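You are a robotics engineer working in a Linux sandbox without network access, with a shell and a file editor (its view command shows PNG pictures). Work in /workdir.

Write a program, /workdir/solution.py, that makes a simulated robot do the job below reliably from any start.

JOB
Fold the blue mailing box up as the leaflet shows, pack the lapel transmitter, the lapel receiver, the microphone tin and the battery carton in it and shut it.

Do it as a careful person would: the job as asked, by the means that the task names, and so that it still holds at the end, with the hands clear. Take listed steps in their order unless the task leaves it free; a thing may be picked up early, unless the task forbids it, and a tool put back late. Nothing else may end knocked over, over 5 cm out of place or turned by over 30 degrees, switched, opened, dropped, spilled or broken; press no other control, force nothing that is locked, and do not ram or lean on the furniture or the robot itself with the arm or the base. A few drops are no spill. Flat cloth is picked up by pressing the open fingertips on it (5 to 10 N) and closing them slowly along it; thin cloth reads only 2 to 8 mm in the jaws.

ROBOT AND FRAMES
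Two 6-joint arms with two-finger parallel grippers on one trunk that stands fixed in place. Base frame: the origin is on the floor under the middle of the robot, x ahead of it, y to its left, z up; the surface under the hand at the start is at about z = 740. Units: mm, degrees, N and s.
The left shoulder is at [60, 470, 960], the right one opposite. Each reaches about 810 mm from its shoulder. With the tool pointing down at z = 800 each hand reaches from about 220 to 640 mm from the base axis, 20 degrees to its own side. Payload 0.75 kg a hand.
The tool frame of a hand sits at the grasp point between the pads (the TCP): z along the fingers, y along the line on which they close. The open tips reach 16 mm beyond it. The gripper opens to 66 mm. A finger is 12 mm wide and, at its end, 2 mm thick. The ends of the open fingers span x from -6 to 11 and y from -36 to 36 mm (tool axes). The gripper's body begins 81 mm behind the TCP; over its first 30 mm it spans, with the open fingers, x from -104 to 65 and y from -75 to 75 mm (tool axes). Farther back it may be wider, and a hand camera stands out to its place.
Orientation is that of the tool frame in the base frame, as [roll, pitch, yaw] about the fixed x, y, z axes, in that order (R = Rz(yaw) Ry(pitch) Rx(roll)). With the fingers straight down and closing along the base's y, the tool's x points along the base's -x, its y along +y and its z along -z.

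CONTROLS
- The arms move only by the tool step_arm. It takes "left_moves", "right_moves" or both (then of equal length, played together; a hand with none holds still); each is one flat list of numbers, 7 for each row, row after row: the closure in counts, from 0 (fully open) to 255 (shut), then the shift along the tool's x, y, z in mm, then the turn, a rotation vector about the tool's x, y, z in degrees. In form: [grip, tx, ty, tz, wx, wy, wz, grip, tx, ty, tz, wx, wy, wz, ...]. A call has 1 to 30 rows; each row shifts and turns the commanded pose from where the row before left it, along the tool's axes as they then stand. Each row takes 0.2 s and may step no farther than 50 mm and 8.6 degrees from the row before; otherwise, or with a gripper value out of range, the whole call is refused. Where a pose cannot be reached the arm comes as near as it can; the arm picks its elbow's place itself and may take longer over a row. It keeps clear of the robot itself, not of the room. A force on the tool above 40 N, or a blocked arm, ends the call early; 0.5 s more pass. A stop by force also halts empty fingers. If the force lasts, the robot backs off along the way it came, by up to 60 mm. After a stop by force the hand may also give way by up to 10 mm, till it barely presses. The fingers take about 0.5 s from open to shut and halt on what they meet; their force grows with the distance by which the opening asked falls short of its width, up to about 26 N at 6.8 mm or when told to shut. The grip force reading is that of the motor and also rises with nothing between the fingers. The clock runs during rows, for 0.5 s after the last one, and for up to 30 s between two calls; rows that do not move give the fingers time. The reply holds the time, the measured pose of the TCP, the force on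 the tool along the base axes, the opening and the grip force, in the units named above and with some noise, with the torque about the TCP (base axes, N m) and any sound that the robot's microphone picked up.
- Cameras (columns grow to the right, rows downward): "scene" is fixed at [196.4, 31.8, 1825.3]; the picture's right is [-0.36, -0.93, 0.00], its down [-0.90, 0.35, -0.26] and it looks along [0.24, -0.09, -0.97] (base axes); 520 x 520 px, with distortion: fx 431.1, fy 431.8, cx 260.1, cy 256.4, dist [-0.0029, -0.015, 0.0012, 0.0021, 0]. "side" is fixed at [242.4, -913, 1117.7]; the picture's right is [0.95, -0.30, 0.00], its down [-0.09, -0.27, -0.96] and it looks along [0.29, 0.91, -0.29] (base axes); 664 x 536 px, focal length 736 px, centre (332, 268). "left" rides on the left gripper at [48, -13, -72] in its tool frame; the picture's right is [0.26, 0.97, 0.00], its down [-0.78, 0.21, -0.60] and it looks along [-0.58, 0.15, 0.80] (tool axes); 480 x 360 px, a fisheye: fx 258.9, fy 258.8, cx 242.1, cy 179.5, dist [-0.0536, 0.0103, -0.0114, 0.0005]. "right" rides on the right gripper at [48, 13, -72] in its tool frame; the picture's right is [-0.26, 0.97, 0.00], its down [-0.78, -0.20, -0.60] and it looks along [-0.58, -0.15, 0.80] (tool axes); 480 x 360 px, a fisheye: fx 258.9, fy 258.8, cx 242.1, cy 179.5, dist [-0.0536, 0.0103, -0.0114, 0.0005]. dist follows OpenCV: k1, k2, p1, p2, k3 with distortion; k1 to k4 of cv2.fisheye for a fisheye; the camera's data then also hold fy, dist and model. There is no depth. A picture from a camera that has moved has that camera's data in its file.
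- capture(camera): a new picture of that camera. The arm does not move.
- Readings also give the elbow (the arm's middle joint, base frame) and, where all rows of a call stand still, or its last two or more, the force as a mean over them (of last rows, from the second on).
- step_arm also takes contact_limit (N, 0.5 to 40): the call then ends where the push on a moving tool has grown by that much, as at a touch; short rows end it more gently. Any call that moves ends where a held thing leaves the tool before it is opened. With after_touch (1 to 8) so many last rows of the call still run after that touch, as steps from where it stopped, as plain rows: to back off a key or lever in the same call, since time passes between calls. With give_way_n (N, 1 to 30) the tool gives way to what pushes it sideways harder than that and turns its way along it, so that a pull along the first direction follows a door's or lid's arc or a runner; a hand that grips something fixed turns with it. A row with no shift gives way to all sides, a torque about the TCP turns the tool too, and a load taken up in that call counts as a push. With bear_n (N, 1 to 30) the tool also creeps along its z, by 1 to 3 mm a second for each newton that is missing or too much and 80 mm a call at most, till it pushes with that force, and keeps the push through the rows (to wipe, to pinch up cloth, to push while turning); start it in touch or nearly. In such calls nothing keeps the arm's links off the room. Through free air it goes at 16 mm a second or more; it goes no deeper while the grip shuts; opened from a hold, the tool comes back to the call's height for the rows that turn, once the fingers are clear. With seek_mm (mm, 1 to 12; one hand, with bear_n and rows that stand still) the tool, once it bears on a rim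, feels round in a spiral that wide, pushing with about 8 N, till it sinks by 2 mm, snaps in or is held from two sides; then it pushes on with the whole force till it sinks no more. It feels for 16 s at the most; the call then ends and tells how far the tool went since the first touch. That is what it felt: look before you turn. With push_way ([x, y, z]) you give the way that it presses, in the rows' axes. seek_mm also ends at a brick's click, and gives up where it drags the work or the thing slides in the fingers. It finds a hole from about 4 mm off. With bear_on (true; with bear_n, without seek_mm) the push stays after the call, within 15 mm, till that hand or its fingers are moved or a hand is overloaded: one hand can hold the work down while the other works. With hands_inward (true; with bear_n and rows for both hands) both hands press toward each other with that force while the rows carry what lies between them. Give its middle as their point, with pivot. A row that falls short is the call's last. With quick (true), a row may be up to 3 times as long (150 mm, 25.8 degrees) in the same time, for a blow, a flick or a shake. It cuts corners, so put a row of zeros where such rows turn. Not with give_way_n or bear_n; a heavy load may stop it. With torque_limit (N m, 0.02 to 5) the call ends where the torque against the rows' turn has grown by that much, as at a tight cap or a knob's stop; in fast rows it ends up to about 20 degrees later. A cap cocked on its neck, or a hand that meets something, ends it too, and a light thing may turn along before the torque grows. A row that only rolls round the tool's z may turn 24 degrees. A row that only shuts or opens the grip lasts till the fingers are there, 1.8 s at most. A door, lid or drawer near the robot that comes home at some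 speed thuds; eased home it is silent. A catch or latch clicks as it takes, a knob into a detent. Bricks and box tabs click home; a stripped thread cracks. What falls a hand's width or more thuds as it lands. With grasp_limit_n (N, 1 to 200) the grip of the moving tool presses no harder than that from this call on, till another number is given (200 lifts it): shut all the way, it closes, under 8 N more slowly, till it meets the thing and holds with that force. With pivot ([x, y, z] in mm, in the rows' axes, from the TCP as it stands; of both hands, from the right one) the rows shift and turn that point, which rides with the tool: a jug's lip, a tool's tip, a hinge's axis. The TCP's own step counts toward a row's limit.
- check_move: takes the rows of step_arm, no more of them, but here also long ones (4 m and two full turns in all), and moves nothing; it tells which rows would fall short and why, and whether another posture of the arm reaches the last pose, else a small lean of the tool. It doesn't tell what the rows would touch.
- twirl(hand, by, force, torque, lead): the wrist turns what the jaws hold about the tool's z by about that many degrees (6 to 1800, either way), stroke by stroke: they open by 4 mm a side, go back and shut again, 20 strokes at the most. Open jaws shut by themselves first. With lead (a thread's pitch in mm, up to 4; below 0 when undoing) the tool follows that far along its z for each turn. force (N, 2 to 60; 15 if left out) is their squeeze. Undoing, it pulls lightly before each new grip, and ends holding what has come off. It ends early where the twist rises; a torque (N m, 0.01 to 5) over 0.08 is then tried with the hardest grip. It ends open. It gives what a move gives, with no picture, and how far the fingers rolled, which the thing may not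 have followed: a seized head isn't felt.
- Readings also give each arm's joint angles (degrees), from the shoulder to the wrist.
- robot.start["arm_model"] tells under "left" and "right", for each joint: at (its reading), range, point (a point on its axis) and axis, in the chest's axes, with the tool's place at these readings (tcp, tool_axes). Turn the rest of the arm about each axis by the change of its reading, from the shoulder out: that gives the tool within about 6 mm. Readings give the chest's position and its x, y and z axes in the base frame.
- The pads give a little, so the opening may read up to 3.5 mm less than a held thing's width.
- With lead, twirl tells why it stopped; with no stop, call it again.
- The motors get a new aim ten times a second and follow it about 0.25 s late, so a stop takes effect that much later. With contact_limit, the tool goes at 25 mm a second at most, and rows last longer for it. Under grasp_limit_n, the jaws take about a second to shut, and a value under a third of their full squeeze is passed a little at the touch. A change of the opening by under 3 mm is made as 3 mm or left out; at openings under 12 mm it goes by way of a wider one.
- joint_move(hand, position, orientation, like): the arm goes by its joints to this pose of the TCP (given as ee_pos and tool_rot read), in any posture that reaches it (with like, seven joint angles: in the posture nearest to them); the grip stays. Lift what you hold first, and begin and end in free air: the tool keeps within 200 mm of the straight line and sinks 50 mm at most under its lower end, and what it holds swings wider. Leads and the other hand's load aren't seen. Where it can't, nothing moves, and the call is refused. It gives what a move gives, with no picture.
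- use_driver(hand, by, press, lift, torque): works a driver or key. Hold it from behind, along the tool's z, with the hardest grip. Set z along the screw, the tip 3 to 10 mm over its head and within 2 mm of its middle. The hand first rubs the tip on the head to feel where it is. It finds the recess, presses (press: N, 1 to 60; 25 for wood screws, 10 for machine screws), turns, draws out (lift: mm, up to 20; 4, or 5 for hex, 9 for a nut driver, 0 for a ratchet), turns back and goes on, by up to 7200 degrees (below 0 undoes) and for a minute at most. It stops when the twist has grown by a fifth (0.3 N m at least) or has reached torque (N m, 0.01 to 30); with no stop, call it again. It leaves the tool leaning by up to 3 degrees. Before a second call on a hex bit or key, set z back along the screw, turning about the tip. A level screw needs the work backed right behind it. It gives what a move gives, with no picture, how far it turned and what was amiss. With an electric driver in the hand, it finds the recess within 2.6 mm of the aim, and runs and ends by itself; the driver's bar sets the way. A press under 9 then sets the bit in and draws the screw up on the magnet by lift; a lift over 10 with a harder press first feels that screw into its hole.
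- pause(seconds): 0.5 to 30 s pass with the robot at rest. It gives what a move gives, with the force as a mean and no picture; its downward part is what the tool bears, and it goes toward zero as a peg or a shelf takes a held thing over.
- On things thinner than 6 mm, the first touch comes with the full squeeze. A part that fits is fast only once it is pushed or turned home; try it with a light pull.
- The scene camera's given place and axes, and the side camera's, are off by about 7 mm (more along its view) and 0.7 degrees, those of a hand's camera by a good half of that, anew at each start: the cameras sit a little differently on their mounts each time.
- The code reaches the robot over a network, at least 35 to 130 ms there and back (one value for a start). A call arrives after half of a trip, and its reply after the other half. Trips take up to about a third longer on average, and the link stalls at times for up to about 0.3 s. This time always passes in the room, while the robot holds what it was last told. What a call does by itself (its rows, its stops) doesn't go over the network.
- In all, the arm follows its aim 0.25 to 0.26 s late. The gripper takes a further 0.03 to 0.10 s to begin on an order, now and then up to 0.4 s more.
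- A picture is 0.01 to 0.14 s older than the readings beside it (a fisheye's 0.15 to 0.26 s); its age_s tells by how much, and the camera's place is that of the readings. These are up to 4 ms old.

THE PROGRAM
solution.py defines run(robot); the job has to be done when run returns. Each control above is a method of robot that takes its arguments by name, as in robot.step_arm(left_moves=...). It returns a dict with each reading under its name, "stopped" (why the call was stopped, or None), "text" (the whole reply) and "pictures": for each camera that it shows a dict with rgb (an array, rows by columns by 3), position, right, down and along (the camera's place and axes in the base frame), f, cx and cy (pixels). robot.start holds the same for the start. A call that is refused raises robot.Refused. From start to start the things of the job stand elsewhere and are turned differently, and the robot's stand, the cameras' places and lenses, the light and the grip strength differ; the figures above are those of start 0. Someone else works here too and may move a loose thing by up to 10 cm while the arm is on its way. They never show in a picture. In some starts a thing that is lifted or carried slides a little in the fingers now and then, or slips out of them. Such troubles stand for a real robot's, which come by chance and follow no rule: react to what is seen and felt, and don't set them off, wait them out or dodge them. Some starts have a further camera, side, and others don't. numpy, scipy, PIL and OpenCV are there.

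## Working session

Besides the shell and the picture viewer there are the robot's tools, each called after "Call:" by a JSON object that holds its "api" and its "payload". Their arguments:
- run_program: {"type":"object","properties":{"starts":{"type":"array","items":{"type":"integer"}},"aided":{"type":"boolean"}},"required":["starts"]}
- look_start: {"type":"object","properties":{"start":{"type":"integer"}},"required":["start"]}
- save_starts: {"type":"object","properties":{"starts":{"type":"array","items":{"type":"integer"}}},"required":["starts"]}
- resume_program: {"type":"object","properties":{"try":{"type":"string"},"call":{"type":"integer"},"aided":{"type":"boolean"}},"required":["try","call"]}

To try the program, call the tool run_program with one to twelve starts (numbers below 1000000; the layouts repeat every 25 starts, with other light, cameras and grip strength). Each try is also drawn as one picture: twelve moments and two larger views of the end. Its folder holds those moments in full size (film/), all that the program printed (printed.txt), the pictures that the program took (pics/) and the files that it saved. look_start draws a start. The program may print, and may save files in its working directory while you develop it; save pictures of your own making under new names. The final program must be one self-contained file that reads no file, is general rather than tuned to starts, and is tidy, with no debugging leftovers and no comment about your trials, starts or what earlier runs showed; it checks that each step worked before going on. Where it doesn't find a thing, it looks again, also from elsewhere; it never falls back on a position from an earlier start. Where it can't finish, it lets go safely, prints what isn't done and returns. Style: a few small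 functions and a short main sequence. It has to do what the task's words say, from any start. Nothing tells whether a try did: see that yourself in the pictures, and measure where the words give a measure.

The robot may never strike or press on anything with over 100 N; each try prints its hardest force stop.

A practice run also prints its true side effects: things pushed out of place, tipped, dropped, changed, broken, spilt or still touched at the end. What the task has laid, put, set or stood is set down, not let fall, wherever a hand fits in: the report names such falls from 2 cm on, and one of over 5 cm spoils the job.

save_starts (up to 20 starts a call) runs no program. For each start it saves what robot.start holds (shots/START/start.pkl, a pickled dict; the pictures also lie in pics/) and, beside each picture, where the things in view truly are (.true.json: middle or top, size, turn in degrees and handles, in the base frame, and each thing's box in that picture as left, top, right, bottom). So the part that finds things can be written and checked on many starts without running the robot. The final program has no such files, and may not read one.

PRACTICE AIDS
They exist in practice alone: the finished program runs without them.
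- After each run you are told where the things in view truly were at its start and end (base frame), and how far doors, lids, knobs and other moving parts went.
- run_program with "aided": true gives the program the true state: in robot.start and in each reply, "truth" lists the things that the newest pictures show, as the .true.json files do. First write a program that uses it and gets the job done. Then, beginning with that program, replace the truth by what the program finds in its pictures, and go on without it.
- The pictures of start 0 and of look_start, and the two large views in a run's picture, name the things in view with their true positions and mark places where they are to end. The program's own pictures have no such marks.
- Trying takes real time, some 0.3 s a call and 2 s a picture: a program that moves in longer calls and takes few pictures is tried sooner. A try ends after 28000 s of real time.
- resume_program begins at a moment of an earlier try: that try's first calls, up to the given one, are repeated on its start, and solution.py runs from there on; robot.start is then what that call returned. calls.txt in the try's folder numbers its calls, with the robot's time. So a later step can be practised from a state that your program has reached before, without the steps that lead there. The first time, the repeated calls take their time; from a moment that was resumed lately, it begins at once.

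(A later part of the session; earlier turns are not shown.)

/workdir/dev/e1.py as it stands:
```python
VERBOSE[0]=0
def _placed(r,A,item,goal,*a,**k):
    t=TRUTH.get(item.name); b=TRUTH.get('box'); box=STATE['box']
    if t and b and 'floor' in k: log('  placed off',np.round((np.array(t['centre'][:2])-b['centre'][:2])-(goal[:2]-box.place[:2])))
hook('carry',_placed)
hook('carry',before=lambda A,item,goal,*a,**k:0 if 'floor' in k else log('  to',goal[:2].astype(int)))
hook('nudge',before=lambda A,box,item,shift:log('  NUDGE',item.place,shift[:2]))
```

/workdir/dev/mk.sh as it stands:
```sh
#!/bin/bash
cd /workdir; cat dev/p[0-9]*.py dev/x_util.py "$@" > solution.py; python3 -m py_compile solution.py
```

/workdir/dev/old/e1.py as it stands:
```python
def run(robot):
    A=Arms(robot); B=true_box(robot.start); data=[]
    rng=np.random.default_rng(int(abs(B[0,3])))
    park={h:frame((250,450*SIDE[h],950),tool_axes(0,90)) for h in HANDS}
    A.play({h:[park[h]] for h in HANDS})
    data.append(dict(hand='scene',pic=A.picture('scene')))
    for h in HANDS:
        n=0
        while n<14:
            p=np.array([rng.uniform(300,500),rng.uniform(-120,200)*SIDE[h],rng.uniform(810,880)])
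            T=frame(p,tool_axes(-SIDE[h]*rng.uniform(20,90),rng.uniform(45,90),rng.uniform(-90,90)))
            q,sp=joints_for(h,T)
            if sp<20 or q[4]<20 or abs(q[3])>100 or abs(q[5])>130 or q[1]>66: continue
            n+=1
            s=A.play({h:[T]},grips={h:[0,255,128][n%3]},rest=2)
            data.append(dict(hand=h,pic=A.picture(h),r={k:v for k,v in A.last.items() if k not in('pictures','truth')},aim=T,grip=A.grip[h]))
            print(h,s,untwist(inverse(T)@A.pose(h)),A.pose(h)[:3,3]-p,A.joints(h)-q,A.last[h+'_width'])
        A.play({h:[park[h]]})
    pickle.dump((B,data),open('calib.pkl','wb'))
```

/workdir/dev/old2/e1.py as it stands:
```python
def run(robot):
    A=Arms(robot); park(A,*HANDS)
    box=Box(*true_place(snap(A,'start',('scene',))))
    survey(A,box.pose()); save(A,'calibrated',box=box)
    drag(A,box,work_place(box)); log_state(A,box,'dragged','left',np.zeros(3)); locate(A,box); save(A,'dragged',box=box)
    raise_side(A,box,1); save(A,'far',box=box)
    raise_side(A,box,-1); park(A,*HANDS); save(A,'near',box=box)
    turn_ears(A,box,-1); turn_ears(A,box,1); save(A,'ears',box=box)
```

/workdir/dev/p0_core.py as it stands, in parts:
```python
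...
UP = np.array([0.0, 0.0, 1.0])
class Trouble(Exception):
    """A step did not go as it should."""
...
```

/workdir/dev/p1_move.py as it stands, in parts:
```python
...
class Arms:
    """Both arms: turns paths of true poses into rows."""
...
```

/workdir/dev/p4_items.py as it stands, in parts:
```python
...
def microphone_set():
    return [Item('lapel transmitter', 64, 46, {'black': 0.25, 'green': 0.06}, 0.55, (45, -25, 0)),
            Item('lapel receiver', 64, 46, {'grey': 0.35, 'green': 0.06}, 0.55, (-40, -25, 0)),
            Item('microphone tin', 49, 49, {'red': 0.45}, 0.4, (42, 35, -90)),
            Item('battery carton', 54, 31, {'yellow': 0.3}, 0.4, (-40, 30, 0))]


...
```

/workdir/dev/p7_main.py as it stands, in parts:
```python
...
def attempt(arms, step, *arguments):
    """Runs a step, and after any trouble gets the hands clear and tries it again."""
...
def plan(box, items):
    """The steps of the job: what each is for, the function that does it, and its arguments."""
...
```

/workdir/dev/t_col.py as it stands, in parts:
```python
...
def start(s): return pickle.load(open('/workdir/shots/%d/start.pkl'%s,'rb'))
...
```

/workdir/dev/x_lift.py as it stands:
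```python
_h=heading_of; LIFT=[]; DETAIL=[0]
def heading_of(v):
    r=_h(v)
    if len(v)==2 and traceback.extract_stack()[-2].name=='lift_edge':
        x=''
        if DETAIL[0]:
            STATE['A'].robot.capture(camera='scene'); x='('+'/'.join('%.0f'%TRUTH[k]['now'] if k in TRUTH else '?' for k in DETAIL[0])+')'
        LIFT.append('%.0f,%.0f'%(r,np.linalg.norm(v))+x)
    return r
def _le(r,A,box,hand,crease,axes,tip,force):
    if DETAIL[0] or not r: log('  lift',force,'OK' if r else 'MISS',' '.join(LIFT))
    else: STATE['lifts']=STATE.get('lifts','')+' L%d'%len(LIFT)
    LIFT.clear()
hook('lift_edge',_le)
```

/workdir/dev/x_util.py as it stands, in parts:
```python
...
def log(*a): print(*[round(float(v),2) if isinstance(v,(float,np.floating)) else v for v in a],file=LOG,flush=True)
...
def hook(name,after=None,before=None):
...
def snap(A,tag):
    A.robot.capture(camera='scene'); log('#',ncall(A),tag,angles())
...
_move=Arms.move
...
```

Call:
{"api": "resume_program", "payload": {"try": "130_start146", "call": 303, "aided": true}}

```text
start 146: the program ran to its end; ended at 714 s after 36 calls; force stops 0; side effects: none; picture: runs/131_start146/film.png
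truly, at the start (base frame, mm): blue mailing box middle [417.0, -70.0, 741.0], turned -10.0 degrees; lapel transmitter middle [544.0, -464.0, 750.0], turned -22.0 degrees; blue mailing box inside top [417.0, -69.0, 743.0], turned -10.0 degrees; lapel receiver middle [383.0, -479.0, 750.0], turned -144.0 degrees; microphone tin middle [646.0, 277.0, 749.0], turned -32.0 degrees; battery carton middle [352.0, 304.0, 748.0], turned 107.0 degrees; blue mailing box inner wall middle [387.0, -235.0, 741.0], turned to -0.0 degrees (shut 90.0, open 0.0); blue mailing box wall top middle [392.0, -206.0, 741.0], turned to -0.0 degrees (shut 90.0, open 0.0); blue mailing box front wall middle [397.0, -177.0, 741.0], turned to -0.0 degrees (shut 90.0, open 0.0); blue mailing box right front ear middle [523.0, -199.0, 741.0], turned to -0.0 degrees (shut 90.0, open 0.0); blue mailing box left front ear middle [271.0, -153.0, 741.0], turned to -0.0 degrees (shut 90.0, open 0.0); blue mailing box left back ear middle [310.0, 58.0, 741.0], turned to 0.0 degrees (shut 90.0, open 0.0); blue mailing box right side middle [543.0, -93.0, 741.0], turned to 0.0 degrees (shut 90.0, open 0.0); blue mailing box left side middle [291.0, -48.0, 741.0], turned to 0.0 degrees (shut 90.0, open 0.0); blue mailing box left lid wing middle [339.0, 162.0, 741.0], turned to 0.0 degrees (shut 90.0, open 0.0); blue mailing box back wall middle [436.0, 36.0, 741.0], turned to -0.0 degrees (shut 90.0, open 0.0)
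truly, at the end (base frame, mm): blue mailing box middle [418.0, -82.0, 741.0], turned -1.0 degrees; lapel transmitter middle [544.0, -464.0, 750.0], turned -22.0 degrees; blue mailing box inside top [418.0, -80.0, 743.0], turned -1.0 degrees; lapel receiver middle [383.0, -479.0, 750.0], turned -144.0 degrees; microphone tin middle [448.0, 440.0, 749.0], turned 26.0 degrees; battery carton middle [369.0, 470.0, 748.0], turned 130.0 degrees; blue mailing box lid flap middle [422.0, 228.0, 742.0], turned to 0.3 degrees (shut 90.0, open 0.0); blue mailing box left front ear middle [344.0, -160.0, 768.0], turned to 89.6 degrees (shut 90.0, open 0.0); blue mailing box wall top middle [417.0, -161.0, 794.0], turned to 90.9 degrees (shut 90.0, open 0.0); blue mailing box front wall middle [417.0, -164.0, 768.0], turned to 89.5 degrees (shut 90.0, open 0.0); blue mailing box left lid wing middle [303.0, 134.0, 742.0], turned to 0.3 degrees (shut 90.0, open 0.0); blue mailing box inner wall middle [417.0, -157.0, 768.0], turned to 88.3 degrees (shut 90.0, open 0.0); blue mailing box right front ear middle [489.0, -161.0, 768.0], turned to 89.6 degrees (shut 90.0, open 0.0); blue mailing box left side middle [316.0, -81.0, 768.0], turned to 89.7 degrees (shut 90.0, open 0.0); blue mailing box lid middle [420.0, 129.0, 742.0], turned to -0.1 degrees (shut 90.0, open 0.0)
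truly, parts that move: blue mailing box inner wall turns from 90 (shut) to 0 (open) degrees: -0 at the start, -0 to 110.2 on the way, 88.3 at the end; blue mailing box wall top turns from 90 (shut) to 0 (open) degrees: -0 at the start, -0 to 97.6 on the way, 90.9 at the end; blue mailing box front wall turns from 90 (shut) to 0 (open) degrees: -0 at the start, -0 to 90.5 on the way, 89.5 at the end; blue mailing box right front ear turns from 90 (shut) to 0 (open) degrees: -0 at the start, -0 to 90.3 on the way, 89.6 at the end; blue mailing box left front ear turns from 90 (shut) to 0 (open) degrees: -0 at the start, -0 to 90.3 on the way, 89.6 at the end; blue mailing box left back ear turns from 90 (shut) to 0 (open) degrees: 0 at the start, 0 to 88 on the way, 87.9 at the end; blue mailing box right side turns from 90 (shut) to 0 (open) degrees: 0 at the start, 0 to 90.1 on the way, 89.9 at the end; blue mailing box left side turns from 90 (shut) to 0 (open) degrees: 0 at the start, 0 to 91.3 on the way, 89.7 at the end
```

```bash
cd /workdir; cat runs/131_start146/log.txt | sed 's/[LR][BF]ear=[0-9]* //g; s/[LR]side=[0-9]* //g' | cut -c1-160
```

```text
311 roll_walls [416.0, -79.0] -1.0 Fw=90 inw=55 wtop=55 tip [ -1. -41.  68.] lag [-1. -0.  2.] 50.1
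313 roll_walls [416.0, -79.0] -1.0 Fw=88 inw=80 wtop=81 tip [ -1. -58.  10.] lag [-1. -0.  0.] 25.3
315 roll_walls [416.0, -79.0] -1.0 Fw=87 inw=74 wtop=75 tip [ -1. -48.  12.] lag [-1.  1.  1.] 36.6
317 roll_walls [416.0, -79.0] -1.0 Fw=87 inw=77 wtop=73 tip [ -1. -49.   4.] lag [-1.  1.  0.] 34.3
319 roll_walls [416.0, -79.0] -1.0 Fw=89 inw=92 wtop=76 tip [ -1. -63.   5.] lag [-1. -0. -0.] 21.4
!! call 320 {'stopped in row 3 (right hand)': 'the held thing left the tool; the commanded pose is now the measured one'} stopped in row 3 (right hand): the hel
!! call 327 {'heard': 'click, click'} None
OK [418.0, -82.0] -1.0 Fw=90 inw=88 wtop=91
```

```bash
cd /workdir; cat > dev/e8.py <<'EOF'
def run(robot):
    A=Arms(robot); steps=plan(attempt(A,find_blank),microphone_set())
    for st in steps[:10]: attempt(A,*st[1:])
    k=int(open('/workdir/dev/COUNTER').read()) if 0 else int(robot.start['left_ee_pos'][0]*10)%5
    cut=[('roll_walls',2),('roll_walls',3),('roll_walls',6),('pinch',1),('pinch',2)][k]; seen=[0]
    def m(s,paths,*a,**kw):
        _move(s,paths,*a,**kw); fn=traceback.extract_stack()[-2].name
        if fn==cut[0]:
            seen[0]+=1
            if seen[0]==cut[1]: snap(s,'CUT %s%d'%cut); raise Trouble('cut')
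    Arms.move=m
    hook('retreat',lambda r,A:snap(A,'after'))
    try: attempt(A,*steps[10][1:])
    except Trouble as e: log('GAVE UP',e)
EOF
dev/mk.sh dev/x_lift.py dev/e1.py dev/e8.py
```

```text
(no output)
```

Call:
{"api": "run_program", "payload": {"starts": [155,157,158,159,161,162,163,164], "aided": true}}

```text
start 155: the program ran to its end; ended at 713 s after 340 calls; force stops 0; side effects: none; picture: runs/132_start155/film.png
truly, at the start (base frame, mm): blue mailing box middle [451.0, -54.0, 741.0], turned 17.0 degrees; lapel transmitter middle [473.0, -329.0, 750.0], turned -14.0 degrees; blue mailing box inside top [451.0, -52.0, 743.0], turned 17.0 degrees; lapel receiver middle [628.0, -361.0, 750.0], turned -119.0 degrees; microphone tin middle [562.0, 298.0, 749.0], turned 133.0 degrees; battery carton middle [512.0, 439.0, 748.0], turned -14.0 degrees; blue mailing box left lid wing middle [277.0, 118.0, 741.0], turned to 0.0 degrees (shut 90.0, open 0.0); blue mailing box lid middle [390.0, 149.0, 741.0], turned to 0.0 degrees (shut 90.0, open 0.0); blue mailing box back wall middle [420.0, 50.0, 741.0], turned to -0.0 degrees (shut 90.0, open 0.0); blue mailing box left back ear middle [297.0, 13.0, 741.0], turned to 0.0 degrees (shut 90.0, open 0.0); blue mailing box lid flap middle [362.0, 243.0, 741.0], turned to 0.0 degrees (shut 90.0, open 0.0); blue mailing box left front ear middle [359.0, -193.0, 741.0], turned to -0.0 degrees (shut 90.0, open 0.0); blue mailing box left side middle [328.0, -90.0, 741.0], turned to 0.0 degrees (shut 90.0, open 0.0); blue mailing box right lid wing middle [502.0, 186.0, 741.0], turned to 0.0 degrees (shut 90.0, open 0.0); blue mailing box right back ear middle [543.0, 86.0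, 741.0], turned to 0.0 degrees (shut 90.0, open 0.0); blue mailing box front wall middle [482.0, -157.0, 741.0], turned to -0.0 degrees (shut 90.0, open 0.0)
truly, at the end (base frame, mm): blue mailing box middle [409.0, -80.0, 741.0], turned -1.0 degrees; lapel transmitter middle [422.0, -438.0, 750.0], turned -50.0 degrees; blue mailing box inside top [409.0, -79.0, 743.0], turned -1.0 degrees; lapel receiver middle [518.0, -470.0, 750.0], turned -130.0 degrees; microphone tin middle [422.0, 437.0, 749.0], turned -168.0 degrees; battery carton middle [512.0, 439.0, 748.0], turned -14.0 degrees; blue mailing box lid flap middle [412.0, 229.0, 742.0], turned to 0.2 degrees (shut 90.0, open 0.0); blue mailing box left front ear middle [335.0, -158.0, 768.0], turned to 89.6 degrees (shut 90.0, open 0.0); blue mailing box wall top middle [408.0, -159.0, 794.0], turned to 90.9 degrees (shut 90.0, open 0.0); blue mailing box front wall middle [408.0, -162.0, 768.0], turned to 89.5 degrees (shut 90.0, open 0.0); blue mailing box left lid wing middle [294.0, 136.0, 742.0], turned to 0.3 degrees (shut 90.0, open 0.0); blue mailing box inner wall middle [408.0, -155.0, 768.0], turned to 88.4 degrees (shut 90.0, open 0.0); blue mailing box right front ear middle [480.0, -160.0, 768.0], turned to 89.6 degrees (shut 90.0, open 0.0); blue mailing box lid middle [411.0, 131.0, 742.0], turned to -0.2 degrees (shut 90.0, open 0.0); blue mailing box left side middle [307.0, -79.0, 768.0], turned to 89.8 degrees (shut 90.0, open 0.0)
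truly, parts that move: blue mailing box left lid wing turns from 90 (shut) to 0 (open) degrees: 0 at the start, 0 to 0.3 on the way, 0.3 at the end; blue mailing box lid turns from 90 (shut) to 0 (open) degrees: 0 at the start, -0.4 to 0.1 on the way, -0.2 at the end; blue mailing box back wall turns from 90 (shut) to 0 (open) degrees: -0 at the start, -0.2 to 1 on the way, 0.2 at the end; blue mailing box left back ear turns from 90 (shut) to 0 (open) degrees: 0 at the start, -60.7 to 153.4 on the way, 86.7 at the end; blue mailing box lid flap turns from 90 (shut) to 0 (open) degrees: 0 at the start, 0 to 0.3 on the way, 0.2 at the end; blue mailing box left front ear turns from 90 (shut) to 0 (open) degrees: -0 at the start, -60.8 to 153.6 on the way, 89.6 at the end; blue mailing box left side turns from 90 (shut) to 0 (open) degrees: 0 at the start, 0 to 155.4 on the way, 89.8 at the end; blue mailing box right lid wing turns from 90 (shut) to 0 (open) degrees: 0 at the start, 0 to 0.2 on the way, 0.2 at the end

start 157: the program ran to its end; ended at 708 s after 336 calls; force stops 0; side effects: none; picture: runs/132_start157/film.png
truly, at the start (base frame, mm): blue mailing box middle [424.0, 38.0, 741.0], turned -9.0 degrees; lapel transmitter middle [374.0, -306.0, 750.0], turned 45.0 degrees; blue mailing box inside top [425.0, 40.0, 743.0], turned -9.0 degrees; lapel receiver middle [544.0, -331.0, 750.0], turned -29.0 degrees; microphone tin middle [694.0, 319.0, 749.0], turned -38.0 degrees; battery carton middle [475.0, 491.0, 748.0], turned -116.0 degrees; blue mailing box left back ear middle [314.0, 164.0, 741.0], turned to 0.0 degrees (shut 90.0, open 0.0); blue mailing box left lid wing middle [341.0, 268.0, 741.0], turned to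 0.0 degrees (shut 90.0, open 0.0); blue mailing box back wall middle [441.0, 145.0, 741.0], turned to -0.0 degrees (shut 90.0, open 0.0); blue mailing box lid middle [457.0, 247.0, 741.0], turned to 0.0 degrees (shut 90.0, open 0.0); blue mailing box left side middle [298.0, 58.0, 741.0], turned to 0.0 degrees (shut 90.0, open 0.0); blue mailing box lid flap middle [472.0, 344.0, 741.0], turned to 0.0 degrees (shut 90.0, open 0.0); blue mailing box right lid wing middle [574.0, 232.0, 741.0], turned to 0.0 degrees (shut 90.0, open 0.0); blue mailing box right back ear middle [567.0, 124.0, 741.0], turned to 0.0 degrees (shut 90.0, open 0.0); blue mailing box left front ear middle [281.0, -48.0, 741.0], turned to -0.0 degrees (shut 90.0, open 0.0); blue mailing box inner wall middle [398.0, -128.0, 741.0], turned to -0.0 degrees (shut 90.0, open 0.0)
truly, at the end (base frame, mm): blue mailing box middle [409.0, -74.0, 741.0], turned 0.0 degrees; lapel transmitter middle [417.0, -434.0, 750.0], turned 49.0 degrees; blue mailing box inside top [409.0, -72.0, 743.0], turned 0.0 degrees; lapel receiver middle [523.0, -468.0, 750.0], turned -51.0 degrees; microphone tin middle [524.0, 439.0, 749.0], turned 16.0 degrees; battery carton middle [475.0, 491.0, 748.0], turned -116.0 degrees; blue mailing box lid flap middle [410.0, 236.0, 742.0], turned to 0.2 degrees (shut 90.0, open 0.0); blue mailing box left front ear middle [337.0, -152.0, 768.0], turned to 89.6 degrees (shut 90.0, open 0.0); blue mailing box wall top middle [409.0, -152.0, 794.0], turned to 91.2 degrees (shut 90.0, open 0.0); blue mailing box left lid wing middle [292.0, 141.0, 742.0], turned to 0.2 degrees (shut 90.0, open 0.0); blue mailing box front wall middle [409.0, -156.0, 768.0], turned to 89.5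 degrees (shut 90.0, open 0.0); blue mailing box inner wall middle [409.0, -149.0, 768.0], turned to 88.0 degrees (shut 90.0, open 0.0); blue mailing box lid middle [410.0, 137.0, 742.0], turned to -0.1 degrees (shut 90.0, open 0.0); blue mailing box right front ear middle [481.0, -152.0, 768.0], turned to 89.6 degrees (shut 90.0, open 0.0); blue mailing box left side middle [308.0, -74.0, 768.0], turned to 90.0 degrees (shut 90.0, open 0.0)
truly, parts that move: blue mailing box left back ear turns from 90 (shut) to 0 (open) degrees: 0 at the start, -52.2 to 154 on the way, 87.5 at the end; blue mailing box left lid wing turns from 90 (shut) to 0 (open) degrees: 0 at the start, 0 to 0.3 on the way, 0.2 at the end; blue mailing box back wall turns from 90 (shut) to 0 (open) degrees: -0 at the start, -0.1 to 1.2 on the way, 0 at the end; blue mailing box lid turns from 90 (shut) to 0 (open) degrees: 0 at the start, -0.2 to 0.1 on the way, -0.1 at the end; blue mailing box left side turns from 90 (shut) to 0 (open) degrees: 0 at the start, 0 to 152.9 on the way, 90 at the end; blue mailing box lid flap turns from 90 (shut) to 0 (open) degrees: 0 at the start, 0 to 0.3 on the way, 0.2 at the end; blue mailing box right lid wing turns from 90 (shut) to 0 (open) degrees: 0 at the start, 0 to 0.3 on the way, 0.3 at the end; blue mailing box right back ear turns from 90 (shut) to 0 (open) degrees: 0 at the start, -69.5 to 149.4 on the way, 84.6 at the end

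start 158: the program ran to its end; ended at 671 s after 322 calls; force stops 0; side effects: none; picture: runs/132_start158/film.png
truly, at the start (base frame, mm): blue mailing box middle [375.0, 64.0, 741.0], turned -34.0 degrees; lapel transmitter middle [445.0, -357.0, 750.0], turned 172.0 degrees; blue mailing box inside top [376.0, 66.0, 743.0], turned -34.0 degrees; lapel receiver middle [345.0, -229.0, 750.0], turned 41.0 degrees; microphone tin middle [387.0, 585.0, 749.0], turned 156.0 degrees; battery carton middle [337.0, 468.0, 748.0], turned 150.0 degrees; blue mailing box front wall middle [315.0, -25.0, 741.0], turned to -0.0 degrees (shut 90.0, open 0.0); blue mailing box wall top middle [298.0, -50.0, 741.0], turned to -0.0 degrees (shut 90.0, open 0.0); blue mailing box inner wall middle [282.0, -75.0, 741.0], turned to -0.0 degrees (shut 90.0, open 0.0); blue mailing box right front ear middle [421.0, -96.0, 741.0], turned to -0.0 degrees (shut 90.0, open 0.0); blue mailing box right side middle [481.0, -7.0, 741.0], turned to 0.0 degrees (shut 90.0, open 0.0); blue mailing box left front ear middle [209.0, 47.0, 741.0], turned to -0.0 degrees (shut 90.0, open 0.0); blue mailing box left side middle [269.0, 136.0, 741.0], turned to 0.0 degrees (shut 90.0, open 0.0); blue mailing box left lid wing middle [398.0, 308.0, 741.0], turned to 0.0 degrees (shut 90.0, open 0.0); blue mailing box back wall middle [436.0, 154.0, 741.0], turned to -0.0 degrees (shut 90.0, open 0.0); blue mailing box right back ear middle [541.0, 82.0, 741.0], turned to 0.0 degrees (shut 90.0, open 0.0)
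truly, at the end (base frame, mm): blue mailing box middle [415.0, -83.0, 741.0], turned 0.0 degrees; lapel transmitter middle [422.0, -449.0, 750.0], turned 128.0 degrees; blue mailing box inside top [415.0, -81.0, 743.0], turned 0.0 degrees; lapel receiver middle [519.0, -473.0, 750.0], turned 48.0 degrees; microphone tin middle [387.0, 585.0, 749.0], turned 156.0 degrees; battery carton middle [337.0, 468.0, 748.0], turned 150.0 degrees; blue mailing box lid flap middle [417.0, 227.0, 742.0], turned to 0.3 degrees (shut 90.0, open 0.0); blue mailing box left front ear middle [343.0, -161.0, 768.0], turned to 89.6 degrees (shut 90.0, open 0.0); blue mailing box wall top middle [415.0, -162.0, 794.0], turned to 90.8 degrees (shut 90.0, open 0.0); blue mailing box left lid wing middle [299.0, 132.0, 742.0], turned to 0.3 degrees (shut 90.0, open 0.0); blue mailing box front wall middle [415.0, -165.0, 768.0], turned to 89.5 degrees (shut 90.0, open 0.0); blue mailing box inner wall middle [415.0, -158.0, 768.0], turned to 88.4 degrees (shut 90.0, open 0.0); blue mailing box lid middle [417.0, 128.0, 742.0], turned to -0.0 degrees (shut 90.0, open 0.0); blue mailing box right front ear middle [487.0, -162.0, 768.0], turned to 89.6 degrees (shut 90.0, open 0.0); blue mailing box left side middle [314.0, -83.0, 768.0], turned to 90.0 degrees (shut 90.0, open 0.0)
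truly, parts that move: blue mailing box front wall turns from 90 (shut) to 0 (open) degrees: -0 at the start, -0 to 90.5 on the way, 89.5 at the end; blue mailing box wall top turns from 90 (shut) to 0 (open) degrees: -0 at the start, -0 to 97.5 on the way, 90.8 at the end; blue mailing box inner wall turns from 90 (shut) to 0 (open) degrees: -0 at the start, -0 to 101.9 on the way, 88.4 at the end; blue mailing box right front ear turns from 90 (shut) to 0 (open) degrees: -0 at the start, -66.5 to 149.1 on the way, 89.6 at the end; blue mailing box right side turns from 90 (shut) to 0 (open) degrees: 0 at the start, 0 to 158.3 on the way, 90 at the end; blue mailing box left front ear turns from 90 (shut) to 0 (open) degrees: -0 at the start, -54.6 to 152.9 on the way, 89.6 at the end; blue mailing box left side turns from 90 (shut) to 0 (open) degrees: 0 at the start, 0 to 153.7 on the way, 90 at the end; blue mailing box left lid wing turns from 90 (shut) to 0 (open) degrees: 0 at the start, 0 to 0.3 on the way, 0.3 at the end

start 159: the program ran to its end; ended at 1153 s after 592 calls; force stops 4, the hardest at 40 N; side effects: none; picture: runs/132_start159/film.png
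truly, at the start (base frame, mm): blue mailing box middle [362.0, 77.0, 741.0], turned -12.0 degrees; lapel transmitter middle [373.0, -286.0, 750.0], turned 49.0 degrees; blue mailing box inside top [362.0, 79.0, 743.0], turned -12.0 degrees; lapel receiver middle [541.0, -254.0, 750.0], turned 1.0 degrees; microphone tin middle [664.0, 331.0, 749.0], turned -170.0 degrees; battery carton middle [316.0, 447.0, 748.0], turned -45.0 degrees; blue mailing box wall top middle [333.0, -58.0, 741.0], turned to -0.0 degrees (shut 90.0, open 0.0); blue mailing box inner wall middle [327.0, -86.0, 741.0], turned to -0.0 degrees (shut 90.0, open 0.0); blue mailing box front wall middle [339.0, -29.0, 741.0], turned to -0.0 degrees (shut 90.0, open 0.0); blue mailing box left front ear middle [214.0, -1.0, 741.0], turned to -0.0 degrees (shut 90.0, open 0.0); blue mailing box back wall middle [385.0, 183.0, 741.0], turned to -0.0 degrees (shut 90.0, open 0.0); blue mailing box lid middle [406.0, 284.0, 741.0], turned to 0.0 degrees (shut 90.0, open 0.0); blue mailing box left back ear middle [259.0, 209.0, 741.0], turned to 0.0 degrees (shut 90.0, open 0.0); blue mailing box left lid wing middle [292.0, 312.0, 741.0], turned to 0.0 degrees (shut 90.0, open 0.0); blue mailing box left side middle [237.0, 104.0, 741.0], turned to 0.0 degrees (shut 90.0, open 0.0); blue mailing box lid flap middle [427.0, 380.0, 741.0], turned to 0.0 degrees (shut 90.0, open 0.0)
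truly, at the end (base frame, mm): blue mailing box middle [394.0, -96.0, 741.0], turned -7.0 degrees; lapel transmitter middle [418.0, -443.0, 750.0], turned 50.0 degrees; blue mailing box inside top [394.0, -94.0, 743.0], turned -7.0 degrees; lapel receiver middle [528.0, -445.0, 750.0], turned -50.0 degrees; microphone tin middle [468.0, 465.0, 749.0], turned -117.0 degrees; battery carton middle [316.0, 447.0, 748.0], turned -45.0 degrees; blue mailing box wall top middle [380.0, -209.0, 787.0], turned to 43.3 degrees (shut 90.0, open 0.0); blue mailing box inner wall middle [384.0, -183.0, 795.0], turned to 74.6 degrees (shut 90.0, open 0.0); blue mailing box left front ear middle [313.0, -166.0, 768.0], turned to 87.5 degrees (shut 90.0, open 0.0); blue mailing box front wall middle [382.0, -193.0, 762.0], turned to 51.8 degrees (shut 90.0, open 0.0); blue mailing box lid flap middle [432.0, 211.0, 751.0], turned to 0.5 degrees (shut 90.0, open 0.0); blue mailing box left lid wing middle [304.0, 131.0, 748.0], turned to 0.3 degrees (shut 90.0, open 0.0); blue mailing box right front ear middle [456.0, -183.0, 768.0], turned to 87.5 degrees (shut 90.0, open 0.0); blue mailing box left side middle [294.0, -84.0, 768.0], turned to 90.2 degrees (shut 90.0, open 0.0); blue mailing box lid middle [420.0, 114.0, 747.0], turned to -1.9 degrees (shut 90.0, open 0.0)
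truly, parts that move: blue mailing box wall top turns from 90 (shut) to 0 (open) degrees: -0 at the start, -0 to 96.4 on the way, 43.3 at the end; blue mailing box inner wall turns from 90 (shut) to 0 (open) degrees: -0 at the start, -0 to 124.9 on the way, 74.6 at the end; blue mailing box front wall turns from 90 (shut) to 0 (open) degrees: -0 at the start, -0 to 90.5 on the way, 51.8 at the end; blue mailing box left front ear turns from 90 (shut) to 0 (open) degrees: -0 at the start, -55.1 to 151.8 on the way, 87.5 at the end; blue mailing box back wall turns from 90 (shut) to 0 (open) degrees: -0 at the start, -0.1 to 25 on the way, 3.7 at the end; blue mailing box lid turns from 90 (shut) to 0 (open) degrees: 0 at the start, -2 to 0.1 on the way, -1.9 at the end; blue mailing box left back ear turns from 90 (shut) to 0 (open) degrees: 0 at the start, -55.1 to 153.8 on the way, 70 at the end; blue mailing box left lid wing turns from 90 (shut) to 0 (open) degrees: 0 at the start, 0 to 0.4 on the way, 0.3 at the end

start 161: the program ran to its end; ended at 727 s after 343 calls; force stops 0; side effects: none; picture: runs/132_start161/film.png
truly, at the start (base frame, mm): blue mailing box middle [439.0, 167.0, 741.0], turned -174.0 degrees; lapel transmitter middle [425.0, -308.0, 750.0], turned 4.0 degrees; blue mailing box inside top [440.0, 166.0, 743.0], turned -174.0 degrees; lapel receiver middle [280.0, -326.0, 750.0], turned 88.0 degrees; microphone tin middle [252.0, 352.0, 749.0], turned -31.0 degrees; battery carton middle [395.0, 462.0, 748.0], turned 70.0 degrees; blue mailing box front wall middle [428.0, 275.0, 741.0], turned to -0.0 degrees (shut 90.0, open 0.0); blue mailing box wall top middle [424.0, 305.0, 741.0], turned to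 -0.0 degrees (shut 90.0, open 0.0); blue mailing box inner wall middle [421.0, 334.0, 741.0], turned to -0.0 degrees (shut 90.0, open 0.0); blue mailing box left front ear middle [555.0, 288.0, 741.0], turned to -0.0 degrees (shut 90.0, open 0.0); blue mailing box right front ear middle [300.0, 260.0, 741.0], turned to -0.0 degrees (shut 90.0, open 0.0); blue mailing box right lid wing middle [346.0, -59.0, 741.0], turned to 0.0 degrees (shut 90.0, open 0.0); blue mailing box right back ear middle [324.0, 47.0, 741.0], turned to 0.0 degrees (shut 90.0, open 0.0); blue mailing box left side middle [567.0, 181.0, 741.0], turned to 0.0 degrees (shut 90.0, open 0.0); blue mailing box right side middle [312.0, 153.0, 741.0], turned to 0.0 degrees (shut 90.0, open 0.0); blue mailing box lid middle [462.0, -43.0, 741.0], turned to 0.0 degrees (shut 90.0, open 0.0)
truly, at the end (base frame, mm): blue mailing box middle [416.0, 83.0, 741.0], turned 180.0 degrees; lapel transmitter middle [432.0, -434.0, 750.0], turned -50.0 degrees; blue mailing box inside top [416.0, 82.0, 743.0], turned 180.0 degrees; lapel receiver middle [525.0, -464.0, 750.0], turned 50.0 degrees; microphone tin middle [447.0, 537.0, 749.0], turned 2.0 degrees; battery carton middle [395.0, 462.0, 748.0], turned 70.0 degrees; blue mailing box lid flap middle [415.0, -226.0, 742.0], turned to 0.1 degrees (shut 90.0, open 0.0); blue mailing box right front ear middle [344.0, 162.0, 768.0], turned to 89.6 degrees (shut 90.0, open 0.0); blue mailing box wall top middle [416.0, 162.0, 794.0], turned to 91.2 degrees (shut 90.0, open 0.0); blue mailing box front wall middle [416.0, 165.0, 768.0], turned to 89.5 degrees (shut 90.0, open 0.0); blue mailing box right lid wing middle [298.0, -131.0, 742.0], turned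 to 0.4 degrees (shut 90.0, open 0.0); blue mailing box inner wall middle [416.0, 158.0, 768.0], turned to 88.0 degrees (shut 90.0, open 0.0); blue mailing box lid middle [416.0, -128.0, 742.0], turned to -0.4 degrees (shut 90.0, open 0.0); blue mailing box right side middle [314.0, 84.0, 768.0], turned to 90.0 degrees (shut 90.0, open 0.0); blue mailing box left front ear middle [488.0, 162.0, 768.0], turned to 89.6 degrees (shut 90.0, open 0.0)
truly, parts that move: blue mailing box front wall turns from 90 (shut) to 0 (open) degrees: -0 at the start, -0 to 90.3 on the way, 89.5 at the end; blue mailing box wall top turns from 90 (shut) to 0 (open) degrees: -0 at the start, -0 to 97.5 on the way, 91.2 at the end; blue mailing box inner wall turns from 90 (shut) to 0 (open) degrees: -0 at the start, -0 to 109.5 on the way, 88 at the end; blue mailing box left front ear turns from 90 (shut) to 0 (open) degrees: -0 at the start, -66.5 to 149.3 on the way, 89.6 at the end; blue mailing box right front ear turns from 90 (shut) to 0 (open) degrees: -0 at the start, -59.7 to 152.4 on the way, 89.6 at the end; blue mailing box right lid wing turns from 90 (shut) to 0 (open) degrees: 0 at the start, 0 to 0.5 on the way, 0.4 at the end; blue mailing box right back ear turns from 90 (shut) to 0 (open) degrees: 0 at the start, -59.7 to 153 on the way, 86.9 at the end; blue mailing box left side turns from 90 (shut) to 0 (open) degrees: 0 at the start, 0 to 158.1 on the way, 90.2 at the end

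start 162: the program ran to its end; ended at 1080 s after 557 calls; force stops 0; side effects: none; picture: runs/132_start162/film.png
truly, at the start (base frame, mm): blue mailing box middle [438.0, -47.0, 741.0], turned -15.0 degrees; lapel transmitter middle [385.0, -338.0, 750.0], turned -3.0 degrees; blue mailing box inside top [438.0, -45.0, 743.0], turned -15.0 degrees; lapel receiver middle [473.0, -421.0, 750.0], turned -102.0 degrees; microphone tin middle [313.0, 323.0, 749.0], turned -106.0 degrees; battery carton middle [470.0, 432.0, 748.0], turned -41.0 degrees; blue mailing box inner wall middle [395.0, -209.0, 741.0], turned to -0.0 degrees (shut 90.0, open 0.0); blue mailing box wall top middle [402.0, -180.0, 741.0], turned to -0.0 degrees (shut 90.0, open 0.0); blue mailing box left lid wing middle [379.0, 191.0, 741.0], turned to 0.0 degrees (shut 90.0, open 0.0); blue mailing box front wall middle [410.0, -152.0, 741.0], turned to -0.0 degrees (shut 90.0, open 0.0); blue mailing box left front ear middle [286.0, -118.0, 741.0], turned to -0.0 degrees (shut 90.0, open 0.0); blue mailing box left back ear middle [342.0, 90.0, 741.0], turned to 0.0 degrees (shut 90.0, open 0.0); blue mailing box lid middle [492.0, 157.0, 741.0], turned to 0.0 degrees (shut 90.0, open 0.0); blue mailing box back wall middle [466.0, 58.0, 741.0], turned to -0.0 degrees (shut 90.0, open 0.0); blue mailing box lid flap middle [517.0, 252.0, 741.0], turned to 0.0 degrees (shut 90.0, open 0.0); blue mailing box right front ear middle [534.0, -184.0, 741.0], turned to -0.0 degrees (shut 90.0, open 0.0)
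truly, at the end (base frame, mm): blue mailing box middle [408.0, -97.0, 741.0], turned -6.0 degrees; lapel transmitter middle [367.0, -442.0, 750.0], turned -50.0 degrees; blue mailing box inside top [409.0, -95.0, 743.0], turned -6.0 degrees; lapel receiver middle [473.0, -421.0, 750.0], turned -102.0 degrees; microphone tin middle [382.0, 469.0, 749.0], turned -75.0 degrees; battery carton middle [470.0, 432.0, 748.0], turned -41.0 degrees; blue mailing box wall top middle [397.0, -210.0, 787.0], turned to 42.7 degrees (shut 90.0, open 0.0); blue mailing box inner wall middle [400.0, -184.0, 794.0], turned to 77.2 degrees (shut 90.0, open 0.0); blue mailing box left front ear middle [328.0, -169.0, 768.0], turned to 87.2 degrees (shut 90.0, open 0.0); blue mailing box front wall middle [399.0, -195.0, 763.0], turned to 52.0 degrees (shut 90.0, open 0.0); blue mailing box lid flap middle [439.0, 211.0, 751.0], turned to 0.4 degrees (shut 90.0, open 0.0); blue mailing box left lid wing middle [313.0, 128.0, 748.0], turned to 0.5 degrees (shut 90.0, open 0.0); blue mailing box right front ear middle [472.0, -183.0, 768.0], turned to 87.6 degrees (shut 90.0, open 0.0); blue mailing box left side middle [307.0, -87.0, 768.0], turned to 89.1 degrees (shut 90.0, open 0.0); blue mailing box lid middle [430.0, 113.0, 747.0], turned to -1.9 degrees (shut 90.0, open 0.0)
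truly, parts that move: blue mailing box inner wall turns from 90 (shut) to 0 (open) degrees: -0 at the start, -0 to 130.8 on the way, 77.2 at the end; blue mailing box wall top turns from 90 (shut) to 0 (open) degrees: -0 at the start, -0 to 97.6 on the way, 42.7 at the end; blue mailing box left lid wing turns from 90 (shut) to 0 (open) degrees: 0 at the start, 0 to 0.5 on the way, 0.5 at the end; blue mailing box front wall turns from 90 (shut) to 0 (open) degrees: -0 at the start, -0 to 90.5 on the way, 52 at the end; blue mailing box left front ear turns from 90 (shut) to 0 (open) degrees: -0 at the start, -36.5 to 152.4 on the way, 87.2 at the end; blue mailing box left back ear turns from 90 (shut) to 0 (open) degrees: 0 at the start, -36.4 to 152.5 on the way, 69.7 at the end; blue mailing box lid turns from 90 (shut) to 0 (open) degrees: 0 at the start, -1.9 to 0.1 on the way, -1.9 at the end; blue mailing box back wall turns from 90 (shut) to 0 (open) degrees: -0 at the start, -0.2 to 25.7 on the way, 3.7 at the end

start 163: the program ran to its end; ended at 745 s after 358 calls; force stops 0; side effects: none; picture: runs/132_start163/film.png
truly, at the start (base frame, mm): blue mailing box middle [452.0, 107.0, 741.0], turned 154.0 degrees; lapel transmitter middle [563.0, -224.0, 750.0], turned 60.0 degrees; blue mailing box inside top [451.0, 105.0, 743.0], turned 154.0 degrees; lapel receiver middle [399.0, -309.0, 750.0], turned 69.0 degrees; microphone tin middle [367.0, 455.0, 749.0], turned -19.0 degrees; battery carton middle [581.0, 460.0, 748.0], turned 91.0 degrees; blue mailing box right side middle [336.0, 163.0, 741.0], turned to 0.0 degrees (shut 90.0, open 0.0); blue mailing box right front ear middle [383.0, 259.0, 741.0],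 turned to -0.0 degrees (shut 90.0, open 0.0); blue mailing box right lid wing middle [253.0, -36.0, 741.0], turned to 0.0 degrees (shut 90.0, open 0.0); blue mailing box front wall middle [498.0, 205.0, 741.0], turned to -0.0 degrees (shut 90.0, open 0.0); blue mailing box lid middle [360.0, -83.0, 741.0], turned to 0.0 degrees (shut 90.0, open 0.0); blue mailing box wall top middle [511.0, 232.0, 741.0], turned to -0.0 degrees (shut 90.0, open 0.0); blue mailing box right back ear middle [290.0, 66.0, 741.0], turned to 0.0 degrees (shut 90.0, open 0.0); blue mailing box lid flap middle [317.0, -172.0, 741.0], turned to 0.0 degrees (shut 90.0, open 0.0); blue mailing box inner wall middle [524.0, 258.0, 741.0], turned to -0.0 degrees (shut 90.0, open 0.0); blue mailing box back wall middle [405.0, 9.0, 741.0], turned to -0.0 degrees (shut 90.0, open 0.0)
truly, at the end (base frame, mm): blue mailing box middle [418.0, 74.0, 741.0], turned -180.0 degrees; lapel transmitter middle [444.0, -438.0, 750.0], turned 50.0 degrees; blue mailing box inside top [418.0, 72.0, 743.0], turned -180.0 degrees; lapel receiver middle [365.0, -466.0, 750.0], turned 50.0 degrees; microphone tin middle [367.0, 455.0, 749.0], turned -19.0 degrees; battery carton middle [480.0, 442.0, 748.0], turned 89.0 degrees; blue mailing box lid flap middle [419.0, -236.0, 742.0], turned to 0.3 degrees (shut 90.0, open 0.0); blue mailing box right front ear middle [345.0, 152.0, 768.0], turned to 89.6 degrees (shut 90.0, open 0.0); blue mailing box wall top middle [417.0, 153.0, 794.0], turned to 91.2 degrees (shut 90.0, open 0.0); blue mailing box right lid wing middle [301.0, -141.0, 742.0], turned to 0.2 degrees (shut 90.0, open 0.0); blue mailing box front wall middle [417.0, 156.0, 768.0], turned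 to 89.5 degrees (shut 90.0, open 0.0); blue mailing box inner wall middle [417.0, 149.0, 768.0], turned to 88.0 degrees (shut 90.0, open 0.0); blue mailing box lid middle [419.0, -137.0, 742.0], turned to -0.2 degrees (shut 90.0, open 0.0); blue mailing box left front ear middle [489.0, 153.0, 768.0], turned to 89.6 degrees (shut 90.0, open 0.0); blue mailing box right side middle [316.0, 74.0, 768.0], turned to 90.0 degrees (shut 90.0, open 0.0)
truly, parts that move: blue mailing box right side turns from 90 (shut) to 0 (open) degrees: 0 at the start, 0 to 153.5 on the way, 90 at the end; blue mailing box right front ear turns from 90 (shut) to 0 (open) degrees: -0 at the start, -54.2 to 149.6 on the way, 89.6 at the end; blue mailing box right lid wing turns from 90 (shut) to 0 (open) degrees: 0 at the start, 0 to 0.2 on the way, 0.2 at the end; blue mailing box front wall turns from 90 (shut) to 0 (open) degrees: -0 at the start, -0 to 90.5 on the way, 89.5 at the end; blue mailing box lid turns from 90 (shut) to 0 (open) degrees: 0 at the start, -0.2 to 0.1 on the way, -0.2 at the end; blue mailing box wall top turns from 90 (shut) to 0 (open) degrees: -0 at the start, -0 to 97.5 on the way, 91.2 at the end; blue mailing box right back ear turns from 90 (shut) to 0 (open) degrees: 0 at the start, -54.2 to 152.1 on the way, 86.3 at the end; blue mailing box lid flap turns from 90 (shut) to 0 (open) degrees: 0 at the start, 0 to 0.4 on the way, 0.3 at the end

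start 164: the program ran to its end; ended at 741 s after 352 calls; force stops 0; side effects: none; picture: runs/132_start164/film.png
truly, at the start (base frame, mm): blue mailing box middle [468.0, 45.0, 741.0], turned -178.0 degrees; lapel transmitter middle [453.0, -394.0, 750.0], turned -91.0 degrees; blue mailing box inside top [468.0, 43.0, 743.0], turned -178.0 degrees; lapel receiver middle [513.0, -314.0, 750.0], turned -76.0 degrees; microphone tin middle [589.0, 347.0, 749.0], turned 150.0 degrees; battery carton middle [371.0, 361.0, 748.0], turned 123.0 degrees; blue mailing box right front ear middle [336.0, 147.0, 741.0], turned to -0.0 degrees (shut 90.0, open 0.0); blue mailing box wall top middle [462.0, 183.0, 741.0], turned to -0.0 degrees (shut 90.0, open 0.0); blue mailing box front wall middle [464.0, 153.0, 741.0], turned to -0.0 degrees (shut 90.0, open 0.0); blue mailing box right back ear middle [344.0, -68.0, 741.0], turned to 0.0 degrees (shut 90.0, open 0.0); blue mailing box inner wall middle [461.0, 212.0, 741.0], turned to -0.0 degrees (shut 90.0, open 0.0); blue mailing box right lid wing middle [358.0, -174.0, 741.0], turned to 0.0 degrees (shut 90.0, open 0.0); blue mailing box right side middle [339.0, 40.0, 741.0], turned to 0.0 degrees (shut 90.0, open 0.0); blue mailing box lid middle [475.0, -167.0, 741.0], turned to 0.0 degrees (shut 90.0, open 0.0); blue mailing box back wall middle [472.0, -64.0, 741.0], turned to -0.0 degrees (shut 90.0, open 0.0); blue mailing box left front ear middle [592.0, 157.0, 741.0], turned to -0.0 degrees (shut 90.0, open 0.0)
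truly, at the end (base frame, mm): blue mailing box middle [415.0, 75.0, 741.0], turned 180.0 degrees; lapel transmitter middle [427.0, -445.0, 750.0], turned -89.0 degrees; blue mailing box inside top [415.0, 73.0, 743.0], turned 180.0 degrees; lapel receiver middle [527.0, -443.0, 750.0], turned -92.0 degrees; microphone tin middle [445.0, 434.0, 749.0], turned -170.0 degrees; battery carton middle [366.0, 494.0, 748.0], turned 130.0 degrees; blue mailing box lid flap middle [413.0, -235.0, 742.0], turned to 0.2 degrees (shut 90.0, open 0.0); blue mailing box right front ear middle [343.0, 154.0, 768.0], turned to 89.6 degrees (shut 90.0, open 0.0); blue mailing box wall top middle [416.0, 153.0, 794.0], turned to 91.3 degrees (shut 90.0, open 0.0); blue mailing box front wall middle [416.0, 157.0, 768.0], turned to 89.5 degrees (shut 90.0, open 0.0); blue mailing box right lid wing middle [297.0, -139.0, 742.0], turned to 0.3 degrees (shut 90.0, open 0.0); blue mailing box inner wall middle [416.0, 150.0, 768.0], turned to 87.9 degrees (shut 90.0, open 0.0); blue mailing box lid middle [414.0, -136.0, 742.0], turned to -0.0 degrees (shut 90.0, open 0.0); blue mailing box right side middle [314.0, 75.0, 768.0], turned to 90.0 degrees (shut 90.0, open 0.0); blue mailing box left front ear middle [488.0, 153.0, 768.0], turned to 89.6 degrees (shut 90.0, open 0.0)
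truly, parts that move: blue mailing box right front ear turns from 90 (shut) to 0 (open) degrees: -0 at the start, -59.8 to 152.1 on the way, 89.6 at the end; blue mailing box wall top turns from 90 (shut) to 0 (open) degrees: -0 at the start, -0 to 97.6 on the way, 91.3 at the end; blue mailing box front wall turns from 90 (shut) to 0 (open) degrees: -0 at the start, -0 to 90.5 on the way, 89.5 at the end; blue mailing box right back ear turns from 90 (shut) to 0 (open) degrees: 0 at the start, -59.8 to 154.2 on the way, 87.8 at the end; blue mailing box inner wall turns from 90 (shut) to 0 (open) degrees: -0 at the start, -0 to 109.9 on the way, 87.9 at the end; blue mailing box right lid wing turns from 90 (shut) to 0 (open) degrees: 0 at the start, 0 to 0.3 on the way, 0.3 at the end; blue mailing box right side turns from 90 (shut) to 0 (open) degrees: 0 at the start, 0 to 155.2 on the way, 90 at the end; blue mailing box lid turns from 90 (shut) to 0 (open) degrees: 0 at the start, -0.3 to 0.1 on the way, -0 at the end
```

```bash
cd /workdir; cp dev/final_v1.py solution.py; for d in runs/132_start*; do echo "== $d"; sed -n '/roll_front/,$p' $d/log.txt | sed 's/[LR][BF]ear=[0-9]* //g; s/[LR]side=[0-9]* //g' | cut -c1-110; done
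```

```text
== runs/132_start155
> 279 roll_front
# 303 CUT roll_walls3 [408.0, -76.0] 0.0 Fw=90 inw=60 wtop=98
TROUBLE 303 Trouble('cut') [408.0, -76.0] 0.0 Fw=90 inw=60 wtop=98
# 310 after [408.0, -76.0] 0.0 Fw=50 inw=28 wtop=53
> 310 roll_front
!! call 328 {'heard': 'click, click'} None
< ok 24s d1 [409.0, -80.0] -1.0 Fw=90 inw=88 wtop=91
== runs/132_start157
> 267 roll_front
# 290 CUT roll_walls2 [411.0, -71.0] 0.0 Fw=84 inw=4 wtop=5
TROUBLE 290 Trouble('cut') [411.0, -71.0] 0.0 Fw=84 inw=4 wtop=5
# 297 after [411.0, -71.0] 0.0 Fw=41 RFear=85
> 297 roll_front
!! call 324 {'heard': 'click, click'} None
< ok 36s d1 [409.0, -74.0] 0.0 Fw=90 inw=88 wtop=91
== runs/132_start158
> 252 roll_front
!! call 275 {'stopped in row 30 (right hand)': 'the held thing left the tool; the commanded pose is now the me
# 277 CUT roll_walls3 [417.0, -76.0] 0.0 Fw=90 inw=61 wtop=97
TROUBLE 277 Trouble('cut') [417.0, -76.0] 0.0 Fw=90 inw=61 wtop=97
# 284 after [418.0, -77.0] 0.0 Fw=50 inw=31 wtop=54
> 284 roll_front
!! call 305 {'stopped in row 3 (right hand)': 'the held thing left the tool; the commanded pose is now the mea
!! call 310 {'heard': 'click, click'} None
< ok 33s d2 [415.0, -83.0] 0.0 Fw=90 inw=88 wtop=91
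== runs/132_start159
> 268 roll_front
!! call 291 {'stopped in row 30 (right hand)': 'the held thing left the tool; the commanded pose is now the me
# 297 CUT pinch1 [418.0, -75.0] 1.0 Fw=89 inw=100 wtop=72
TROUBLE 297 Trouble('cut') [418.0, -75.0] 1.0 Fw=89 inw=100 wtop=72
# 304 after [419.0, -75.0] 1.0 Fw=51 inw=54 wtop=54
> 304 roll_front
  covered front 0.89
TROUBLE 353 Trouble('the front has not stayed folded') [408.0, -91.0] -4.0 Fw=51 inw=72 wtop=45
# 360 after [408.0, -91.0] -4.0 Fw=51 inw=72 wtop=45
> 360 roll_front
!! call 400 {'stopped in row 3 (right hand)': 'the held thing left the tool; the commanded pose is now the mea
!! call 403 {'stopped in row 6 (left hand)': 'the force on the tool passed its limit at 40 N (the readings are
  covered front 0.91
TROUBLE 413 Trouble('the front has not stayed folded') [401.0, -94.0] -4.0 Fw=51 inw=72 wtop=45
# 420 after [401.0, -94.0] -4.0 Fw=51 inw=72 wtop=45
> 420 roll_front
  covered front 0.88
TROUBLE 469 Trouble('the front has not stayed folded') [398.0, -92.0] -7.0 Fw=52 inw=74 wtop=44
# 476 after [398.0, -92.0] -7.0 Fw=52 inw=74 wtop=44
> 476 roll_front
!! call 516 {'stopped in row 7 (right hand)': 'the force on the tool passed its limit at 40 N (the readings ar
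  covered front 0.91
TROUBLE 526 Trouble('the front has not stayed folded') [397.0, -96.0] -7.0 Fw=52 inw=74 wtop=44
# 533 after [397.0, -96.0] -7.0 Fw=52 inw=74 wtop=44
> 533 roll_front
!! call 573 {'stopped in row 7 (right hand)': 'the force on the tool passed its limit at 40 N (the readings ar
!! call 575 {'stopped in row 4 (left hand)': 'the force on the tool passed its limit at 40 N (the readings are
  covered front 0.91
TROUBLE 585 Trouble('the front has not stayed folded') [394.0, -96.0] -7.0 Fw=52 inw=75 lid=-2 wtop=43
# 592 after [394.0, -96.0] -7.0 Fw=52 inw=75 lid=-2 wtop=43
GAVE UP the front has not stayed folded
== runs/132_start161
> 266 roll_front
# 289 CUT roll_walls2 [416.0, 76.0] -180.0 Fw=84 inw=4 wtop=5
TROUBLE 289 Trouble('cut') [416.0, 76.0] -180.0 Fw=84 inw=4 wtop=5
# 296 after [417.0, 76.0] -180.0 Fw=41 Rside=89
> 296 roll_front
!! call 326 {'stopped in row 3 (left hand)': 'the held thing left the tool; the commanded pose is now the meas
!! call 331 {'heard': 'click, click'} None
< ok 44s d2 [416.0, 83.0] 180.0 Fw=90 inw=88 wtop=91
== runs/132_start162
> 248 roll_front
# 277 CUT pinch2 [421.0, -78.0] -1.0 Fw=89 inw=100 wtop=73
TROUBLE 277 Trouble('cut') [421.0, -78.0] -1.0 Fw=89 inw=100 wtop=73
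# 284 after [422.0, -79.0] -1.0 Fw=51 inw=54 wtop=54
> 284 roll_front
  covered front 0.88
TROUBLE 326 Trouble('the front has not stayed folded') [413.0, -92.0] -5.0 Fw=51 inw=76 wtop=43
# 333 after [413.0, -92.0] -5.0 Fw=51 inw=76 wtop=43
> 333 roll_front
  covered front 0.89
TROUBLE 382 Trouble('the front has not stayed folded') [409.0, -98.0] -6.0 Fw=52 inw=76 wtop=43
# 389 after [409.0, -98.0] -6.0 Fw=52 inw=76 wtop=43
> 389 roll_front
  covered front 0.84
TROUBLE 438 Trouble('the front has not stayed folded') [410.0, -100.0] -3.0 Fw=52 inw=77 wtop=43
# 445 after [410.0, -100.0] -3.0 Fw=52 inw=77 wtop=43
> 445 roll_front
  covered front 0.86
TROUBLE 494 Trouble('the front has not stayed folded') [410.0, -100.0] -5.0 Fw=52 inw=77 wtop=43
# 501 after [410.0, -100.0] -5.0 Fw=52 inw=77 wtop=43
> 501 roll_front
  covered front 0.85
TROUBLE 550 Trouble('the front has not stayed folded') [408.0, -97.0] -6.0 Fw=52 inw=77 lid=-2 wtop=43
# 557 after [408.0, -97.0] -6.0 Fw=52 inw=77 lid=-2 wtop=43
GAVE UP the front has not stayed folded
== runs/132_start163
> 288 roll_front
# 311 CUT roll_walls2 [417.0, 71.0] -180.0 Fw=83 inw=4 wtop=5
TROUBLE 311 Trouble('cut') [417.0, 71.0] -180.0 Fw=83 inw=4 wtop=5
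# 318 after [417.0, 71.0] -180.0 Fw=40 Rside=89
> 318 roll_front
!! call 341 {'stopped in row 3 (left hand)': 'the held thing left the tool; the commanded pose is now the meas
!! call 346 {'heard': 'click, click'} None
< ok 37s d1 [418.0, 74.0] -180.0 Fw=90 inw=88 wtop=91
== runs/132_start164
> 289 roll_front
!! call 312 {'stopped in row 30 (left hand)': 'the held thing left the tool; the commanded pose is now the mea
# 314 CUT roll_walls3 [413.0, 72.0] 179.0 Fw=90 inw=60 wtop=98
TROUBLE 314 Trouble('cut') [413.0, 72.0] 179.0 Fw=90 inw=60 wtop=98
# 321 after [414.0, 72.0] 179.0 Fw=51 inw=32 wtop=55
> 321 roll_front
!! call 333 {'stopped in row 4 (left hand)': 'the held thing left the tool; the commanded pose is now the meas
!! call 340 {'heard': 'click, click'} None
< ok 26s d1 [415.0, 75.0] 180.0 Fw=90 inw=88 wtop=91
```

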